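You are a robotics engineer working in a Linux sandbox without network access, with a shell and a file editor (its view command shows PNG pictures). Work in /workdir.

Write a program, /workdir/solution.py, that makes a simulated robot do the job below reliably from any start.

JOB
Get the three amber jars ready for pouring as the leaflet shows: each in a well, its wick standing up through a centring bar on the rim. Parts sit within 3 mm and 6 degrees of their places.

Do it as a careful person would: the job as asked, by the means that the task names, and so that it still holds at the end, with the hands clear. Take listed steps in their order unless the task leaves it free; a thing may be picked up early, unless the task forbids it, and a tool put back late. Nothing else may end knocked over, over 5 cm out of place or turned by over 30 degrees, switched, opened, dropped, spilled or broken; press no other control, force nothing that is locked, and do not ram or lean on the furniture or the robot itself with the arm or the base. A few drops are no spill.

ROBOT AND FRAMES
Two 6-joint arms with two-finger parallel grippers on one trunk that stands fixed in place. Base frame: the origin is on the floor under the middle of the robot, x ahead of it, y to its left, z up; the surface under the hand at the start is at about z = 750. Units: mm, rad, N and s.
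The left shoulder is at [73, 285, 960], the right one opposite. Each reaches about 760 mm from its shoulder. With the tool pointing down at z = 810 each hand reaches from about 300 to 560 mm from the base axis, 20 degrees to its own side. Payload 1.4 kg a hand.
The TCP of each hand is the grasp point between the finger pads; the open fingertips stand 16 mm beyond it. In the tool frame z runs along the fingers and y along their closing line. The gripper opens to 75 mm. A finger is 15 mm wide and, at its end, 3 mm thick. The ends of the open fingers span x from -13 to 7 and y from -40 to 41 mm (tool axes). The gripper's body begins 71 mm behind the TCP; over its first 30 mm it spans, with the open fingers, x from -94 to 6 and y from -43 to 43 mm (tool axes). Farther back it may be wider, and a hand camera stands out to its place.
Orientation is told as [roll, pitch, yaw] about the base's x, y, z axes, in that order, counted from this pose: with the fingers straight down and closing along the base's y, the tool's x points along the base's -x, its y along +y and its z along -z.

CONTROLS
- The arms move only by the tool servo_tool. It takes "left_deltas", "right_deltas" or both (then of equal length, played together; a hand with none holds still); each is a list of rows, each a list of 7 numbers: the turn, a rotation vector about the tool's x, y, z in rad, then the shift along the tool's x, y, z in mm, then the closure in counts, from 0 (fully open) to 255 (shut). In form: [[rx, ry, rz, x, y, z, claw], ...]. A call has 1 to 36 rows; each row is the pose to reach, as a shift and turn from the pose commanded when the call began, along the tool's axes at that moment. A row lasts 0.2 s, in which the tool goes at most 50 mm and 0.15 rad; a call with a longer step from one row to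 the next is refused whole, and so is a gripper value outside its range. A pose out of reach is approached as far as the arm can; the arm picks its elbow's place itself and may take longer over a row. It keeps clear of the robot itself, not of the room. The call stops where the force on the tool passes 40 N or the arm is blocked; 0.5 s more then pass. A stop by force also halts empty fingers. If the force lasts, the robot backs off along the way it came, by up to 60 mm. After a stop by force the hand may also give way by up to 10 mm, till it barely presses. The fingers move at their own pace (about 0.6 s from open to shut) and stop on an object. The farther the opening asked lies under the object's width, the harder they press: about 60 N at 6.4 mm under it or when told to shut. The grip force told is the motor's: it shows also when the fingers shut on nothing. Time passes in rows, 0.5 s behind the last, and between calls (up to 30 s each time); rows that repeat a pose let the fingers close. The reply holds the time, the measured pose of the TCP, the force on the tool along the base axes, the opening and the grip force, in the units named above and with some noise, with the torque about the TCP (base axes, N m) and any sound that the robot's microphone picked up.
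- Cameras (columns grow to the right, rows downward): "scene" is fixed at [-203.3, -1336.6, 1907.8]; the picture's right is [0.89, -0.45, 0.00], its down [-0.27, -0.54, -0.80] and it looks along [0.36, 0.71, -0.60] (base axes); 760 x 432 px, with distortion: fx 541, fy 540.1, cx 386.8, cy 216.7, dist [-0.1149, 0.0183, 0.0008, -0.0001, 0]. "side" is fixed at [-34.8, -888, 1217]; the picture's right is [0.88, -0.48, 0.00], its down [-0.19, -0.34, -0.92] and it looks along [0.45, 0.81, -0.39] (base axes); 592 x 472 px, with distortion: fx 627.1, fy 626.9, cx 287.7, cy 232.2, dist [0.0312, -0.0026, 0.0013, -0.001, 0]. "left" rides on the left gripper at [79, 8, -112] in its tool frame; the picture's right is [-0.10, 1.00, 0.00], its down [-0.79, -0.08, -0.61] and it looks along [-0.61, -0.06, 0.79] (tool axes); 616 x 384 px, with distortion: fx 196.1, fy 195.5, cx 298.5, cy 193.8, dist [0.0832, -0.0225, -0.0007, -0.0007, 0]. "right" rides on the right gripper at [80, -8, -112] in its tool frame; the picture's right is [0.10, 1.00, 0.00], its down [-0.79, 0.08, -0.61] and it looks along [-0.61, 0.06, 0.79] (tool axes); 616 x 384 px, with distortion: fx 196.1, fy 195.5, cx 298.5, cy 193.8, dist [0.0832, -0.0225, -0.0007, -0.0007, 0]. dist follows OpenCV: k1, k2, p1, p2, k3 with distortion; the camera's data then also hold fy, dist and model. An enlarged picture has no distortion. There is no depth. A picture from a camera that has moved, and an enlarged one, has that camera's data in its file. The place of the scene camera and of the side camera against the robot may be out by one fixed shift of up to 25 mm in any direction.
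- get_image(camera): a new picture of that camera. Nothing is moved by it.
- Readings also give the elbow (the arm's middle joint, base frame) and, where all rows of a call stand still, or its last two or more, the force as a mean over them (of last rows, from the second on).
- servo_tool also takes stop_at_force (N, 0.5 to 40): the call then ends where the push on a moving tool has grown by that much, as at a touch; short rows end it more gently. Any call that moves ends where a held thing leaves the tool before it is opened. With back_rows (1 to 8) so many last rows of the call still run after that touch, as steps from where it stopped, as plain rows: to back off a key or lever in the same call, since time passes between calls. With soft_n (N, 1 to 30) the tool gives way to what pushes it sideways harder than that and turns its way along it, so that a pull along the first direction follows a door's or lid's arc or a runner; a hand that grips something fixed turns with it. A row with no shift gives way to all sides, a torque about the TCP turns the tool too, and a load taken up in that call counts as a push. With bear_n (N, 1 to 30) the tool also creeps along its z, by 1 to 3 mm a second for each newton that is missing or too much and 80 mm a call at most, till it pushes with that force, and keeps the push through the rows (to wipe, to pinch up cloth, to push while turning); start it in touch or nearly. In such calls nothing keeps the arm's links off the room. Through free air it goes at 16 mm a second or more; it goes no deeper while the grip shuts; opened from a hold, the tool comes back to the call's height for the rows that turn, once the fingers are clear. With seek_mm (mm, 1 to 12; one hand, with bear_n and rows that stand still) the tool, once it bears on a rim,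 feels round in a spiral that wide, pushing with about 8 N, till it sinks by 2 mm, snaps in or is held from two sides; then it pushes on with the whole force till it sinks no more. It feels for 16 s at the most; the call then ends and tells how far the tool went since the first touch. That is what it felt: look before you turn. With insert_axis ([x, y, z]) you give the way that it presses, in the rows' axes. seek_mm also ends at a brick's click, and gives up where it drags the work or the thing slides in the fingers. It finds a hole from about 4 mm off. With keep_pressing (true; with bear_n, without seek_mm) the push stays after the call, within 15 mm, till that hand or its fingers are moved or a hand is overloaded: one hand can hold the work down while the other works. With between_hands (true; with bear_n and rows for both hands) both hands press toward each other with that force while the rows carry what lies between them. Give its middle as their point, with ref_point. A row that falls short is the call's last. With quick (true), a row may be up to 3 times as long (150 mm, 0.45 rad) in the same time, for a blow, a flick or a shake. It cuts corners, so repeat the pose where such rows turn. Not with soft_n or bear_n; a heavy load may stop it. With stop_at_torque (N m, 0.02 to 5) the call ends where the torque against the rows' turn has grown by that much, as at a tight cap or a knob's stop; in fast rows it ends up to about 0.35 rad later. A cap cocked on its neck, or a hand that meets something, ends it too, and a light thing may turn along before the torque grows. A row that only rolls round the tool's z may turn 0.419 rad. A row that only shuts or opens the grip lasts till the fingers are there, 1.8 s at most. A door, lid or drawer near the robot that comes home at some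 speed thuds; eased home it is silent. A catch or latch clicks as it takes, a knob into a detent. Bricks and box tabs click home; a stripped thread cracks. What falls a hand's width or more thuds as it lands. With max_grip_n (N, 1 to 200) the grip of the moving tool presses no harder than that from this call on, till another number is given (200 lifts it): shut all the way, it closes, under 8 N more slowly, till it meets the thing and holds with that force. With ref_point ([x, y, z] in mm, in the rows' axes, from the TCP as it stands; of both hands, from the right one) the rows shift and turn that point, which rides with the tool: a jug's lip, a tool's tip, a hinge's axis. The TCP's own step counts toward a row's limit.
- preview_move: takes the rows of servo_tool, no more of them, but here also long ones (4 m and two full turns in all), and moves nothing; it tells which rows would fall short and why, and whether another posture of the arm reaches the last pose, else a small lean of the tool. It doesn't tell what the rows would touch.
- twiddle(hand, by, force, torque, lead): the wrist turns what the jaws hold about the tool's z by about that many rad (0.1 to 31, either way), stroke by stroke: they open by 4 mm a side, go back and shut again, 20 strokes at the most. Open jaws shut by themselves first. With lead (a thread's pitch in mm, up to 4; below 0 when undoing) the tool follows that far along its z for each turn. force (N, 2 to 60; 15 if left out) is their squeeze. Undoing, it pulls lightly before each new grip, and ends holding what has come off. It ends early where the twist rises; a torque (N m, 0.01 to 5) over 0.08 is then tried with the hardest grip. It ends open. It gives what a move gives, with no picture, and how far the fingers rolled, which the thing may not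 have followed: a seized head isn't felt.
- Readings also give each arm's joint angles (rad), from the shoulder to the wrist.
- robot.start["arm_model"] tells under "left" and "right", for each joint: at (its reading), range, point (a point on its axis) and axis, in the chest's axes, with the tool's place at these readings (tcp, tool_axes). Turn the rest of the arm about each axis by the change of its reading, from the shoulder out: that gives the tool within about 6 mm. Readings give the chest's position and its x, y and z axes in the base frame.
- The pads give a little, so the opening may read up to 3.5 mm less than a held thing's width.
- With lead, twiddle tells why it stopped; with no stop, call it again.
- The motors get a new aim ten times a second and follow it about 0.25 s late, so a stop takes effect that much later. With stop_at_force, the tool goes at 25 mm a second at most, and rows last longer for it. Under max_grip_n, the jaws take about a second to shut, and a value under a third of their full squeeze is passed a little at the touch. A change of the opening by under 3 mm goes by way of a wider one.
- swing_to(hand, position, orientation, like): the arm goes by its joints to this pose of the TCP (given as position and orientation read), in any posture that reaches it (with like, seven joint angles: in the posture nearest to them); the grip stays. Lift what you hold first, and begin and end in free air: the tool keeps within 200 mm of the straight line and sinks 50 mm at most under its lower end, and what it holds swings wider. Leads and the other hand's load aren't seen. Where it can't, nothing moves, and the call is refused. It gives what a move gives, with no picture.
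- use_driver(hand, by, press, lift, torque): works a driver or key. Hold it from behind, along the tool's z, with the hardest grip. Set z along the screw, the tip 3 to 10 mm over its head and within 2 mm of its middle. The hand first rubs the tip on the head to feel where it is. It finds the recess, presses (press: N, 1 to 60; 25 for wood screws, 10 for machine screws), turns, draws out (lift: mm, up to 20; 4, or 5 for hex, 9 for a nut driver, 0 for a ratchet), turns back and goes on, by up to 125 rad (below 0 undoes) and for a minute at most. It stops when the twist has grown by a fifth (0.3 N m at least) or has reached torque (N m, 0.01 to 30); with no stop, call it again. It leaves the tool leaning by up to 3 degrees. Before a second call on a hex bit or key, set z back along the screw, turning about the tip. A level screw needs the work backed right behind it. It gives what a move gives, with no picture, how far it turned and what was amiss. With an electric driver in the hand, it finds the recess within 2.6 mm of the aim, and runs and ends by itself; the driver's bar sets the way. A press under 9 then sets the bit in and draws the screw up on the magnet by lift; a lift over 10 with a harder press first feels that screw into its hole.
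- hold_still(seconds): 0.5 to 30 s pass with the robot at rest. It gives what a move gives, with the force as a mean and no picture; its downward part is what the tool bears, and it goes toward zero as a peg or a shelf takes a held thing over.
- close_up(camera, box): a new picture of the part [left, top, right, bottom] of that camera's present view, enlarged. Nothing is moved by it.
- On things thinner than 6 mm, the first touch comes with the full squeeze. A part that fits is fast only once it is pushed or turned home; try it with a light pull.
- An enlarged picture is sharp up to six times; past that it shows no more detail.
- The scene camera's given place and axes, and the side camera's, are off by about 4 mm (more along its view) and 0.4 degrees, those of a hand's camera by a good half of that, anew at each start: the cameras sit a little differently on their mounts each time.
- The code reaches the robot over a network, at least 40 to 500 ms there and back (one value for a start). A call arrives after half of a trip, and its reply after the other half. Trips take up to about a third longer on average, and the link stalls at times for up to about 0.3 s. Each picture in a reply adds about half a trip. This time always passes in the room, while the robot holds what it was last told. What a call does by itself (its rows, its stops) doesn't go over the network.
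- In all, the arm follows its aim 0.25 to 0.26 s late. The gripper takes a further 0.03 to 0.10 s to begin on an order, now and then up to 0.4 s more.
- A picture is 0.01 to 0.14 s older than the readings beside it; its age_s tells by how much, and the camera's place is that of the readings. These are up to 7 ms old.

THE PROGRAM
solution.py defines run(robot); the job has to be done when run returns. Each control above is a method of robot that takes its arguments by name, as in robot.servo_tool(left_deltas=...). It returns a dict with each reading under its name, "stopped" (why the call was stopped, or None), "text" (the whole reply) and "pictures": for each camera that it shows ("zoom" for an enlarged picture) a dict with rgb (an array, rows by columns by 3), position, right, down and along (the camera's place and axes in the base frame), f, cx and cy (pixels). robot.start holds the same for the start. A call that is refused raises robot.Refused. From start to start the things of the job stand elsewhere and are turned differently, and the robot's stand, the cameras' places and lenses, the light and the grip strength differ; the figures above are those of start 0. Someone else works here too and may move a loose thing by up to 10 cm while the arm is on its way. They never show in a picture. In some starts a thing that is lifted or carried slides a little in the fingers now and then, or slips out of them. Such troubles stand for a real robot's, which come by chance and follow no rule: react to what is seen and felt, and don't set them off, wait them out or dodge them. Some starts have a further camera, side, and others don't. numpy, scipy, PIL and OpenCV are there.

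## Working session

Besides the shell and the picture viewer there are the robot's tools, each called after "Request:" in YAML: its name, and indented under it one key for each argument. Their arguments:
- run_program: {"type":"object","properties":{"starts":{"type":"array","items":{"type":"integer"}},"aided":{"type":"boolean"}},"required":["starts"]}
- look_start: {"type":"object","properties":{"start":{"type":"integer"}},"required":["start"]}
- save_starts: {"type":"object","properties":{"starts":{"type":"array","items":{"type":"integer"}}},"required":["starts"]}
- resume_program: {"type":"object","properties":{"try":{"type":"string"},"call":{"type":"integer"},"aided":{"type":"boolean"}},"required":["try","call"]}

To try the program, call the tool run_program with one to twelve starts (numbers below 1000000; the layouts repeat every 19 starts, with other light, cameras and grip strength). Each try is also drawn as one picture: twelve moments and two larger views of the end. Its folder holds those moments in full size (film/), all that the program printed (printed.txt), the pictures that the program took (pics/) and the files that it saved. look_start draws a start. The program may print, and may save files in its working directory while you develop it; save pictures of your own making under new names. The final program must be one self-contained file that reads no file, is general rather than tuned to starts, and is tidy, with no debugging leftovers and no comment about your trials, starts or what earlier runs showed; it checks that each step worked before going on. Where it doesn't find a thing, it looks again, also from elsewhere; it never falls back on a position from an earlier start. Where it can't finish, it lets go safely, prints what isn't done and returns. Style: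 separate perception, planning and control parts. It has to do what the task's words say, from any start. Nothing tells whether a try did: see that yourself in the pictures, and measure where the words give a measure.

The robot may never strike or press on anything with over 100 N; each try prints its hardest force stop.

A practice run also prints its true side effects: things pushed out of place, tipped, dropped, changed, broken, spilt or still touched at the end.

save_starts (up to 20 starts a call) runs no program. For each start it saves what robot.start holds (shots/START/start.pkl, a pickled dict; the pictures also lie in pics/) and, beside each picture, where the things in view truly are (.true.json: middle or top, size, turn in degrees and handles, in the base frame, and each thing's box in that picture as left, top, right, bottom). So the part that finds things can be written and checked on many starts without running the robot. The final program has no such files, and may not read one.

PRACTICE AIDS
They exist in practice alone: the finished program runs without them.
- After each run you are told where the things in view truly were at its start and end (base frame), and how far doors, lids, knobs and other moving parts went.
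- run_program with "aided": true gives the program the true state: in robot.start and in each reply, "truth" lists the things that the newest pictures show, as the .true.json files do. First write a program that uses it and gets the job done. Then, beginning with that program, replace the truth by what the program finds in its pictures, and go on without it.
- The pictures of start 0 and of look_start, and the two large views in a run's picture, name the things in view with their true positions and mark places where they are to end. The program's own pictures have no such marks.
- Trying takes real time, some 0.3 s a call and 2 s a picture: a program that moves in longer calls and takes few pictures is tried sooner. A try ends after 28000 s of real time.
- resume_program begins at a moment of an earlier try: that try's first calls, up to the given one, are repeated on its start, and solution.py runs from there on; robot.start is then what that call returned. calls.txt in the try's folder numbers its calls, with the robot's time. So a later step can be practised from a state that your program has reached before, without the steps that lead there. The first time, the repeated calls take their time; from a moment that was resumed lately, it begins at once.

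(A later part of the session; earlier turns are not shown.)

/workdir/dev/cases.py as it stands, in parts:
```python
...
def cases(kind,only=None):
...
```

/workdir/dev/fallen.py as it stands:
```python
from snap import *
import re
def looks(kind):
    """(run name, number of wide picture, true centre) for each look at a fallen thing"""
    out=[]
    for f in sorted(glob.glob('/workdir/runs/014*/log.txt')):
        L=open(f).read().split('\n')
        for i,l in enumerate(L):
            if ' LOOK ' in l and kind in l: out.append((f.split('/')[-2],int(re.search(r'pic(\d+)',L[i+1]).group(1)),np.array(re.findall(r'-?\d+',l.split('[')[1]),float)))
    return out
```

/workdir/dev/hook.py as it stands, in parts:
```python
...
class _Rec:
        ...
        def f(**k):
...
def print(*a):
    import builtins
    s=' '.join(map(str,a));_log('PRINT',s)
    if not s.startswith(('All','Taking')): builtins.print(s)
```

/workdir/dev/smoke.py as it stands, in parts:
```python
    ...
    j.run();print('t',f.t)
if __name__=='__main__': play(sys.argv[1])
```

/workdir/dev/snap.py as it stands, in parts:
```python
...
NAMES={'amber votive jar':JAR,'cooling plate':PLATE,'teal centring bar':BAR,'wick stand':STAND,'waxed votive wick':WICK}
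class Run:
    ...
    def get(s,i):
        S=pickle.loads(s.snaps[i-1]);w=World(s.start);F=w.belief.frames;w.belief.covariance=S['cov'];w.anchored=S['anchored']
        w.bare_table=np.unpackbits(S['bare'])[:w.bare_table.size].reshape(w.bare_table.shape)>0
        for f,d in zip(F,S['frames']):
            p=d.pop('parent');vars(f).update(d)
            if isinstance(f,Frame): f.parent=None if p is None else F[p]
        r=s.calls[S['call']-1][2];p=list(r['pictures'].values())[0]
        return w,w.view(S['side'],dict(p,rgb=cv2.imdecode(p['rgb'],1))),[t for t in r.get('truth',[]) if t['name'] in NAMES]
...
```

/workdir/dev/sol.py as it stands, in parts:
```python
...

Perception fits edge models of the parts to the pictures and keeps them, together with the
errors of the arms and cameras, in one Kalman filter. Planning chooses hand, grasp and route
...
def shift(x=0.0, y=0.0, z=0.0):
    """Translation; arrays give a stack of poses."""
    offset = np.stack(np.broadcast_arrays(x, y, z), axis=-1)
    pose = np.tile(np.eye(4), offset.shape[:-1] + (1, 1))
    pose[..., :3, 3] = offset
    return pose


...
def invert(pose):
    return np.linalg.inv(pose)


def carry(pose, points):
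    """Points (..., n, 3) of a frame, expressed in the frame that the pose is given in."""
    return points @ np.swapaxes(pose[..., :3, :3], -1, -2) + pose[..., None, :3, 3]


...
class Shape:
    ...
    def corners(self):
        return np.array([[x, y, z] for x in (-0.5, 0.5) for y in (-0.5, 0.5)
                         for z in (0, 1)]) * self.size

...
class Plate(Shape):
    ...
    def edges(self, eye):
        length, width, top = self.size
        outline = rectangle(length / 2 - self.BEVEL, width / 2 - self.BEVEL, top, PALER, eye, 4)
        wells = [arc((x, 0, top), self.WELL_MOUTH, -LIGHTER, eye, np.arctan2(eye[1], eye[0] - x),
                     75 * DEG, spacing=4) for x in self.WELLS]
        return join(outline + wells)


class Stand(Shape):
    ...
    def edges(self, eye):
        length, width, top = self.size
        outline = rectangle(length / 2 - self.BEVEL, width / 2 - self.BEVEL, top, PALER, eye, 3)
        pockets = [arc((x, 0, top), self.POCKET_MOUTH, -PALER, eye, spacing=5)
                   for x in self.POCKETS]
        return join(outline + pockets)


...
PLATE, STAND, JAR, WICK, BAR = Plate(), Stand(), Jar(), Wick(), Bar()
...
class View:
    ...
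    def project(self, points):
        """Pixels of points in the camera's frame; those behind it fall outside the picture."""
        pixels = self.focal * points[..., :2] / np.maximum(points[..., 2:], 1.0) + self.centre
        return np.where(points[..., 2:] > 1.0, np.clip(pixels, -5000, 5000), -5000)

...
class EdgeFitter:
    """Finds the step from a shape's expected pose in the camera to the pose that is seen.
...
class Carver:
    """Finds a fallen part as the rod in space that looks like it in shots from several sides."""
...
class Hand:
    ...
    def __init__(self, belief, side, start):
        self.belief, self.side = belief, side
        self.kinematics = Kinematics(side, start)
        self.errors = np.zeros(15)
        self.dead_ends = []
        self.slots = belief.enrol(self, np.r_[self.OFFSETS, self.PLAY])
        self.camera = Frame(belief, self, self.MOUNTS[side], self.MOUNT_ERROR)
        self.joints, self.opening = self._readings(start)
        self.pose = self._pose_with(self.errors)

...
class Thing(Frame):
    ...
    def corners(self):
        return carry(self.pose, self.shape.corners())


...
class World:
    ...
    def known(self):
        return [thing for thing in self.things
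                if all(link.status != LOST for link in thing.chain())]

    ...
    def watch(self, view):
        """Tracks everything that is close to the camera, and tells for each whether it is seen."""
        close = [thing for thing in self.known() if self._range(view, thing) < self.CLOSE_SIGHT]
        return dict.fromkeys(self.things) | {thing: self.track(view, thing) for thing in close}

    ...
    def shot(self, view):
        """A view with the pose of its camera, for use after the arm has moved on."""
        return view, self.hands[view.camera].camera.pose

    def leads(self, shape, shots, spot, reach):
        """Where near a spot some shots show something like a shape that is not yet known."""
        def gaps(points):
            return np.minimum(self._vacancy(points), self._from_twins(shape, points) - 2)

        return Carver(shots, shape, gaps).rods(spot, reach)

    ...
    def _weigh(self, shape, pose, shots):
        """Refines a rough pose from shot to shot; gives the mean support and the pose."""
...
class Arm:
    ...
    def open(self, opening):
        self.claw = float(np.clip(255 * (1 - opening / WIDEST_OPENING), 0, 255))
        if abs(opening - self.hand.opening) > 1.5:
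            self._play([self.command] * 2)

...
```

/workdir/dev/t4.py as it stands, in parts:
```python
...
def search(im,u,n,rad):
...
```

```bash
cd /workdir; grep -n "EXAMINE" runs/016_start14/log.txt | head; awk '/DROPPED wick/{f=1} f{print; n++} n>40{exit}' runs/016_start14/log.txt | cut -c1-200; cat dev/t3.py dev/t7.py dev/cases.py
```

```text
75: 84  190 EXAMINE jar2 left (540.7,4.7,760.0) 4
82: 94  204   EXAMINED loose tilt 0 est(555.4,15.7,779.0) true[555.0, 17.0, 779.0] tilt 0 z[750.0, 808.0] yaw -115.0
171:184  411 EXAMINE wick2 right (484.1,9.5,760.0) 4
180:197  436   EXAMINED lost tilt 0 est(483.8,9.2,791.5) true[493.0, -7.0, 815.0] tilt 0 z[774.0, 857.0] yaw -57.0
189:214  476 EXAMINE wick2 left (669.5,-103.4,760.0) 4
198:226  510   EXAMINED lost tilt 0 est(483.8,9.2,791.5) true[493.0, -7.0, 815.0] tilt 0 z[774.0, 857.0] yaw -57.0
199:226  510 EXAMINE wick2 left (668.2,29.3,760.0) 4
208:238  539   EXAMINED lost tilt 0 est(483.8,9.2,791.5) true[493.0, -7.0, 815.0] tilt 0 z[774.0, 857.0] yaw -57.0
209:238  539 EXAMINE wick2 left (676.5,-104.4,760.0) 4
218:250  567   EXAMINED lost tilt 0 est(483.8,9.2,791.5) true[493.0, -7.0, 815.0] tilt 0 z[774.0, 857.0] yaw -57.0
182  406 DROPPED wick2 est(483.9,9.3,889.1) true[493.0, -7.0, 815.0] tilt 0 z[774.0, 857.0] yaw -57.0
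182  406 TROUBLE test drop
182  406 PRINT Taking stock again: test drop.
183  410     lift 85 went (0.7,0.8,87.9)
184  411 EXAMINE wick2 right (484.1,9.5,760.0) 4
187         pic75 f196 plate:100e4~3.0
188         pic76 f550 plate:99e4 jar1:86/87 jar2:81/81 wick1:100e6
190         pic77 f196 plate:100~1.7 stand:89 bar0:100e2~1.4 bar1:75/93e6~2.5
191         pic78 f434 plate:100e6 jar0:100e3 jar1:86/86 jar2:92 wick1:100e5
193         pic79 f196 plate:100e5
194         pic80 f432 plate:100e5 jar1:96e6 jar2:78/78 wick1:100e6 w69@0
196         pic81 f196 plate:98~2.9 stand:100e1
197         pic82 f558 plate:95e5 jar0:91e2 jar1:98e6 jar2:91 wick1:91e2 w69@0 w72@7
197  436   EXAMINED lost tilt 0 est(483.8,9.2,791.5) true[493.0, -7.0, 815.0] tilt 0 z[774.0, 857.0] yaw -57.0
199         pic83 f196 plate:100~1.8 stand:87/100~3.4 bar0:90e3 bar1:82/100~4.0 bar2:86/97~2.2
201         pic84 f196 plate:100~2.5 stand:100e5~1.6
203         pic85 f196 plate:100e4~6.5 stand:100 bar0:93 bar1:83/89
205         pic86 f196 plate:100e6~8.9 stand:97 bar0:92 bar1:100e2 bar2:100~1.1
208         pic87 f196 plate:100e5~4.8 stand:86/85e1
210         pic88 f196 plate:100~1.9 stand:89 bar0:87/78 bar1:89 bar2:98
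212         pic89 f196 plate:98e3~5.4
214         pic90 f196 plate:100~4.4 stand:92e5 bar1:91e6
214  476 EXAMINE wick2 left (669.5,-103.4,760.0) 4
216         pic91 f196 plate:84/83e1~3.1 stand:93e4 bar0:70/77 bar1:86/93 bar2:100e5
217         pic92 f557 stand:95e1
219         pic93 f196 stand:100e1~1.8
220         pic94 f560
222         pic95 f196 plate:100e4~1.9 stand:91e5 bar0:100e3 bar1:76/76 bar2:71/88~4.2
223         pic96 f543
225         pic97 f196 plate:100e1~2.1 stand:96e3
226         pic98 f557
226  510   EXAMINED lost tilt 0 est(483.8,9.2,791.5) true[493.0, -7.0, 815.0] tilt 0 z[774.0, 857.0] yaw -57.0
226  510 EXAMINE wick2 left (668.2,29.3,760.0) 4
228         pic99 f196 plate:97e3~2.8 stand:94e5 bar0:100e1~1.2 bar1:69/84~2.7 bar2:100e5~1.5
229         pic100 f484
231         pic101 f196
232         pic102 f557
234         pic103 f196 plate:97e6~1.6 stand:80/80e1 bar0:89e5
235         pic104 f524
237         pic105 f196 plate:100e1~3.5
238         pic106 f557
from cases import *
for num,n,c,shape,w,shots,T in cases(sys.argv[1],[int(a) for a in sys.argv[2:]] or None):
    keep=[(t,t.status) for t in w.parts[shape]];u=min(T,key=lambda u:np.linalg.norm(c-u['centre']));out=[];t0=time.process_time();hit='MISS'
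    for t in w.parts[shape]:
        if np.linalg.norm(t.corners().mean(0)-c)<10: t.lose()
    for t in [x for x in w.parts[shape] if x.status==LOST]:
        sc=[];w._weigh=lambda *a:(sc.append(World._weigh(w,*a)),sc[-1])[1]
        w.discover(t,shots,c+[20,-20,0]);best=max([s for s,p in sc]+[0])
        if t.status==LOST: out.append('none %.2f'%best);break
        v=true_of(t,T);e=t.corners().mean(0)-v['centre'];out.append('%.2f e%.0f %d/%d'%(best,np.linalg.norm(e),tilt(t.pose)/DEG,v['tilt']))
        if v is u: hit='ok';break
    print(num,n[4:],c,u['tilt'],len(shots),hit,out,'cpu %.0f'%(time.process_time()-t0))
    for t,s in keep:
        if s==LOST: t.lose()
        else: t.status=s
from cases import *
import sol
ims=[]
for num,n,c,shape,w,shots,T in cases(sys.argv[1],[int(a) for a in sys.argv[2:]]):
    rods=w.leads(shape,shots,c+[20,-20,0],130.)
    print(num,n,c)
    F=[];f0=EdgeFitter.fit
    def fit(s): r=f0(s);F.append(r);return r
    EdgeFitter.fit=fit
    for r in rods:
        print('  rod',r[:3,3],r[:3,0].round(2).tolist())
        if np.linalg.norm(r[:3,3]-c)<30:
            for tb in shape.tumbles[:2]:
                F.clear();s,p=w._weigh(shape,r@tb@shift(z=-shape.size[2]/2),shots);print('      %.2f'%s,['%.2f/%.1f'%(f.support,f.exposure) if f else None for f in F],carry(p,shape.corners()).mean(0),p[:3,2])
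    EdgeFitter.fit=f0
    C=Carver(shots,shape,None)
    for (v,eye),m in zip(shots,C.maps):
        im=np.clip(v.rgb*(.6+.8*m[...,None]*[1,0,0]),0,255).astype(np.uint8).copy()
        for r,col in zip(rods,[(255,255,255),(0,255,0),(255,255,0),(0,0,255)]):
            for u in v.project(carry(invert(eye)@r,np.outer(np.linspace(-.5,.5,8),X)*shape.spine)): cv2.circle(im,(round(u[0]),round(u[1])),3,col,-1)
        u=v.project(carry(invert(eye),c[None]))[0];cv2.circle(im,(round(u[0]),round(u[1])),8,(255,0,255),1)
        ims.append(cv2.resize(im,None,fx=.66,fy=.66,interpolation=cv2.INTER_AREA))
    ims+=[0*ims[-1]]*(4-len(shots))
cv2.imwrite('/tmp/a.png',np.vstack([np.hstack(ims[i:i+4]) for i in range(0,len(ims),4)])[...,::-1])
from fallen import *
def cases(kind,only=None):
    shape=dict(jar=JAR,wick=WICK,bar=BAR)[kind];done=set();cache={};num=-1
    for n,i,c in looks(kind):
        if (n,tuple(c)) in done: continue
        done.add((n,tuple(c)));num+=1
        if only is not None and num not in only: continue
        if n not in cache:
            r=Run(n);first=min(x[1] for x in looks('') if x[0]==n);S=[]
            for k in range(first+1,r.n+1,2):
                w,v,T=r.get(k)
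                for t in w.things[2:]:
                    if t.status!=PLACED: t.lose()
                w.watch(v);S.append((k,w,w.shot(v),T))
            cache={n:S}
        S=cache[n];own=[s for s in S if s[0]==i+1][0]
        ok=[s for s in S if s[2][0].camera==own[2][0].camera and (np.abs(s[2][0].project(carry(invert(s[2][1]),c[None]))[0]-[308,170])<[240,130]).all()]
        ok=sorted(ok,key=lambda s:abs(s[0]-i-2))[:4]
        yield num,n,c,shape,ok[-1][1],[s[2] for s in ok],own[3]
```

```bash
cd /workdir/dev && cat > ex.py <<'E'
# ex.py run [nth examine]: replays an examine offline, overlay in /tmp/a.png
from snap import *
import re
def examines(n):
    L=open('/workdir/runs/%s/log.txt'%n).read().split('\n');out=[];cur=None
    for l in L:
        m=re.search(r'EXAMINE (\D+)(\d) (\w+) \(([^)]*)\)',l)
        if m: cur=dict(kind=m[1],i=int(m[2]),spot=np.array(eval(m[4])),pics=[])
        elif cur and 'EXAMINED' in l: cur['res']=l;out.append(cur);cur=None
        elif cur and (m:=re.search(r'pic(\d+) f(\d+)',l)) and int(m[2])>250: cur['pics'].append(int(m[1]))
        elif 'TROUBLE' in l: cur=None
    return out
def load(r,e):
    shots=[]
    for k in e['pics']:
        w,v,T=r.get(k);w.watch(v);shots.append(w.shot(v))
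    return w,shots,T
if __name__=='__main__':
    n=sys.argv[1];E=examines(n);e=E[int(sys.argv[2])];print(e);r=Run(n);w,shots,T=load(r,e);shape=dict(jar=JAR,wick=WICK,bar=BAR)[e['kind']]
    rods=w.leads(shape,shots,e['spot'],130.);F=[];f0=EdgeFitter.fit
    def fit(s): r=f0(s);F.append(r);return r
    EdgeFitter.fit=fit;best=(0,None)
    for q in rods:
        print('  rod',q[:3,3],q[:3,0].round(2).tolist())
        for tb in shape.tumbles[:2]:
            F.clear();s,p=w._weigh(shape,q@tb@shift(z=-shape.size[2]/2),shots);print('      %.2f'%s,['%.2f/%.1f'%(f.support,f.exposure) if f else None for f in F],carry(p,shape.corners()).mean(0),p[:3,2])
            if s>best[0]: best=s,p
    C=Carver(shots,shape,None);ims=[]
    for (v,eye),m in zip(shots,C.maps):
        im=np.clip(v.rgb*(.9+.5*m[...,None]*[1,0,0]),0,255).astype(np.uint8).copy()
        for q,col in zip(rods,[(255,255,255),(0,255,0),(255,255,0),(0,0,255)]):
            for u in v.project(carry(invert(eye)@q,np.outer(np.linspace(-.5,.5,4),X)*shape.spine)): cv2.circle(im,(round(u[0]),round(u[1])),2,col,-1)
        if best[0]:
            P=invert(eye)@best[1]
            for u in v.project(carry(P,shape.edges(invert(P)[:3,3]).points))[::2]: cv2.circle(im,(round(u[0]),round(u[1])),0,(255,0,255),-1)
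        ims.append(im)
    ims+=[0*ims[-1]]*(4-len(shots))
    cv2.imwrite('/tmp/a.png',np.vstack([np.hstack(ims[i:i+2]) for i in (0,2)])[...,::-1])
E
python ex.py 016_start14 1
```

```text
{'kind': 'wick', 'i': 2, 'spot': array([484.1,   9.5, 760. ]), 'pics': [76, 78, 80, 82], 'res': '197  436   EXAMINED lost tilt 0 est(483.8,9.2,791.5) true[493.0, -7.0, 815.0] tilt 0 z[774.0, 857.0] yaw -57.0'}
  rod [494.   -9.3 815.2] [-0.01, 0.01, 1.0]
      0.69 ['0.88/0.6', '0.75/0.9', '0.49/0.8', '0.74/0.2', '0.88/0.6'] [493.9  -9.4 815. ] [ 0. -0.  1.]
      0.63 ['0.69/0.6', '0.85/0.7', '0.42/1.0', None, '0.72/0.6'] [493.8  -9.5 816.5] [-0. -0. -1.]
  rod [449.6 -64.3 813.8] [0.01, 0.03, -1.0]
      0.00 ['0.35/0.6', '0.43/0.8'] [449.6 -64.3 813.8] [ 0.  0. -1.]
      0.73 ['0.75/0.5', '0.67/0.3', '0.57/0.2', '0.95/0.4', '0.81/0.3'] [448.6 -64.8 805.8] [-0.1 -0.1  1. ]
  rod [474.7 -23.6 809.3] [-0.56, -0.36, 0.75]
      0.00 ['0.51/0.5', '0.18/0.9'] [474.7 -23.6 809.3] [-0.6 -0.4  0.7]
      0.00 ['0.22/0.5', '0.28/0.9'] [474.7 -23.6 809.3] [ 0.6  0.4 -0.7]
  rod [486.4 -36.2 784.2] [0.25, 0.93, 0.25]
      0.00 ['0.30/0.4', '0.30/0.5'] [486.4 -36.2 784.2] [0.2 0.9 0.3]
      0.00 ['0.28/0.6', '0.34/0.6'] [486.4 -36.2 784.2] [-0.2 -0.9 -0.3]
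```

View /tmp/a.png

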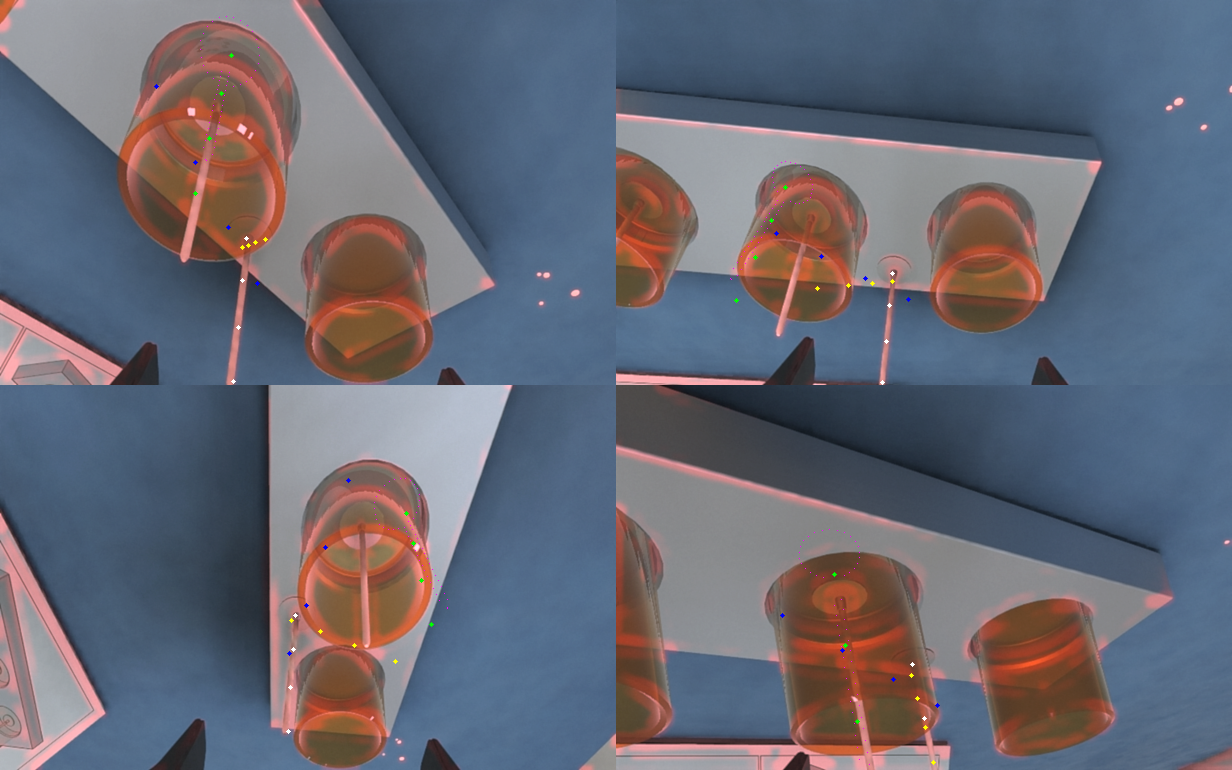

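```bash
cd /workdir/dev && grep -c "EXAMINE " ../runs/016_start17/log.txt; python - <<'E'
from ex import *
for i,e in enumerate(examines('016_start17')[:5]): print(i,e['kind'],e['spot'],e['pics'])
E
python ex.py 016_start17 2
```

```text
16
0 jar [ 481.1 -133.4  760. ] [25, 27, 29]
1 jar [522.6  33.1 760. ] [35, 37, 39]
2 wick [ 480.  -228.7  760. ] [71, 73, 75, 77]
3 wick [703.2 -33.9 760. ] [87, 89, 91, 93]
4 wick [699.5 -31.7 760. ] [95, 97, 99, 101]
{'kind': 'wick', 'i': 0, 'spot': array([ 480. , -228.7,  760. ]), 'pics': [71, 73, 75, 77], 'res': '192  505   EXAMINED lost tilt 1 est(480.8,-228.6,791.5) true[527.0, -219.0, 763.0] tilt 94 z[748.0, 778.0] yaw -81.0'}
  rod [ 515.7 -221.9  761.8] [-1.0, 0.06, 0.03]
      0.00 ['0.43/0.8', '0.43/0.8'] [ 515.7 -221.9  761.8] [-1.   0.1  0. ]
      0.00 ['0.50/0.9', '0.31/0.8'] [ 515.7 -221.9  761.8] [ 1.  -0.1 -0. ]
  rod [ 513.6 -224.8  770.5] [0.96, 0.04, -0.27]
      0.00 ['0.82/1.0', '0.38/1.0', '0.33/1.0'] [ 508.9 -224.   771.1] [ 1.   0.1 -0.3]
      0.00 ['0.69/0.9', '0.42/0.8', '0.30/0.9'] [ 524.3 -221.7  770.8] [-0.9 -0.1  0.3]
  rod [ 495.8 -231.6  763.3] [-0.95, -0.3, -0.07]
      0.00 ['0.38/0.9', '0.23/1.0'] [ 495.8 -231.6  763.3] [-1.  -0.3 -0.1]
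      0.00 ['0.40/0.9', '0.34/1.0'] [ 495.8 -231.6  763.3] [1.  0.3 0.1]
  rod [ 517.5 -225.3  768.5] [0.97, -0.18, 0.15]
      0.00 ['0.38/0.9', '0.40/0.8'] [ 517.5 -225.3  768.5] [ 1.  -0.2  0.1]
      0.00 ['0.46/0.9', '0.37/0.9'] [ 517.5 -225.3  768.5] [-1.   0.2 -0.1]
```

View /tmp/a.png

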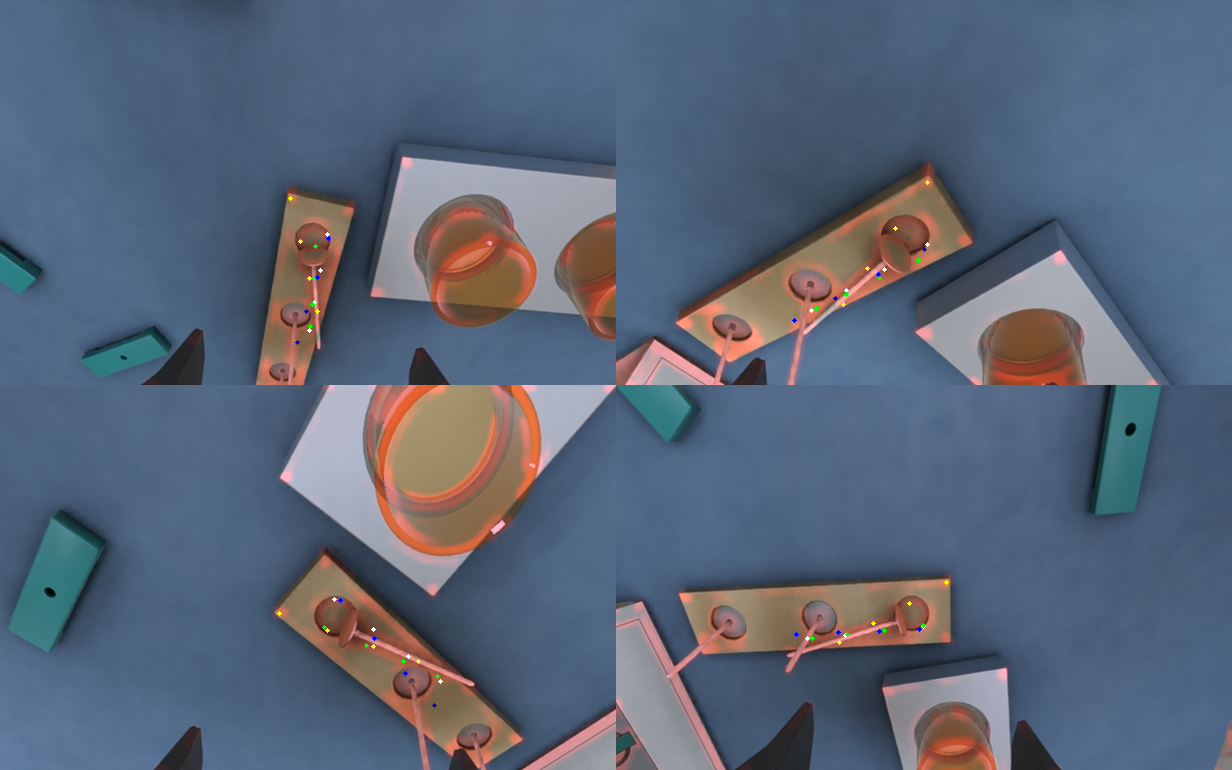

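```bash
cd /workdir && cp -r src /tmp/src_016 && cat dev/fallen.py && cat > dev/wk.py <<'E'
# caches wick/bar/jar search cases (world, shots, truth) from runs
from cases import *
import ex,copy
out=[]
def pack(w,shots): 
    F=w.belief.frames
    return dict(cov=w.belief.covariance.copy(),bare=w.bare_table,frames=[dict({k:copy.deepcopy(v) for k,v in vars(f).items() if k not in('belief','parent','shape','camera','kinematics')},parent=F.index(f.parent) if getattr(f,'parent',None) else None) for f in F],shots=[(dict(camera=v.camera,focal=v.focal,centre=v.centre,rgb=v.rgb.astype(np.float16),inside=v.inside>0.5,free=v.free>0.5),e) for v,e in shots])
starts={}
for kind in('wick','bar','jar'):
    for num,n,c,shape,w,shots,T in cases(kind):
        if n not in starts: starts[n]={k:v for k,v in Run(n).start.items() if k!='pictures'}
        out.append(dict(kind=kind,name=n,spot=c+[20,-20,0],start=starts[n],T=[u for u in T if NAMES[u['name']] is shape],c=c,**pack(w,shots)))
for n in sorted(os.path.basename(d) for d in glob.glob('/workdir/runs/016*')):
    r=Run(n)
    for e in ex.examines(n)[:6]:
        if len(e['pics'])<3: continue
        w,shots,T=ex.load(r,e);shape=dict(jar=JAR,wick=WICK,bar=BAR)[e['kind']];T=[u for u in T if NAMES[u['name']] is shape]
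        U=[u for u in T if all(np.linalg.norm(t.corners().mean(0)-u['centre'])>10 for t in w.known() if t.shape is shape) and np.linalg.norm(e['spot'][:2]-u['centre'][:2])<130]
        out.append(dict(kind=e['kind'],name=n,spot=e['spot'],start={k:v for k,v in r.start.items() if k!='pictures'},T=T,c=np.array(U[0]['centre']) if U else None,**pack(w,shots)))
pickle.dump(out,open('/tmp/cases.pkl','wb'));print(len(out),[(c['kind'],c['name'][:3],c['c'] is not None) for c in out[-25:]])
E
cd dev && time python wk.py
```

```text
from snap import *
import re
def looks(kind):
    """(run name, number of wide picture, true centre) for each look at a fallen thing"""
    out=[]
    for f in sorted(glob.glob('/workdir/runs/014*/log.txt')):
        L=open(f).read().split('\n')
        for i,l in enumerate(L):
            if ' LOOK ' in l and kind in l: out.append((f.split('/')[-2],int(re.search(r'pic(\d+)',L[i+1]).group(1)),np.array(re.findall(r'-?\d+',l.split('[')[1]),float)))
    return out
89 [('jar', '016', True), ('wick', '016', True), ('bar', '016', True), ('jar', '016', True), ('wick', '016', True), ('wick', '016', False), ('wick', '016', False), ('wick', '016', False), ('wick', '016', False), ('jar', '016', True), ('jar', '016', True), ('wick', '016', True), ('wick', '016', False), ('wick', '016', False), ('wick', '016', False), ('jar', '016', True), ('wick', '016', True), ('bar', '016', True), ('wick', '016', True), ('jar', '016', True), ('wick', '016', True), ('bar', '016', True), ('jar', '016', True), ('wick', '016', True), ('bar', '016', True)]
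real	1m19.504s
user	1m18.429s
sys	0m3.419s
```

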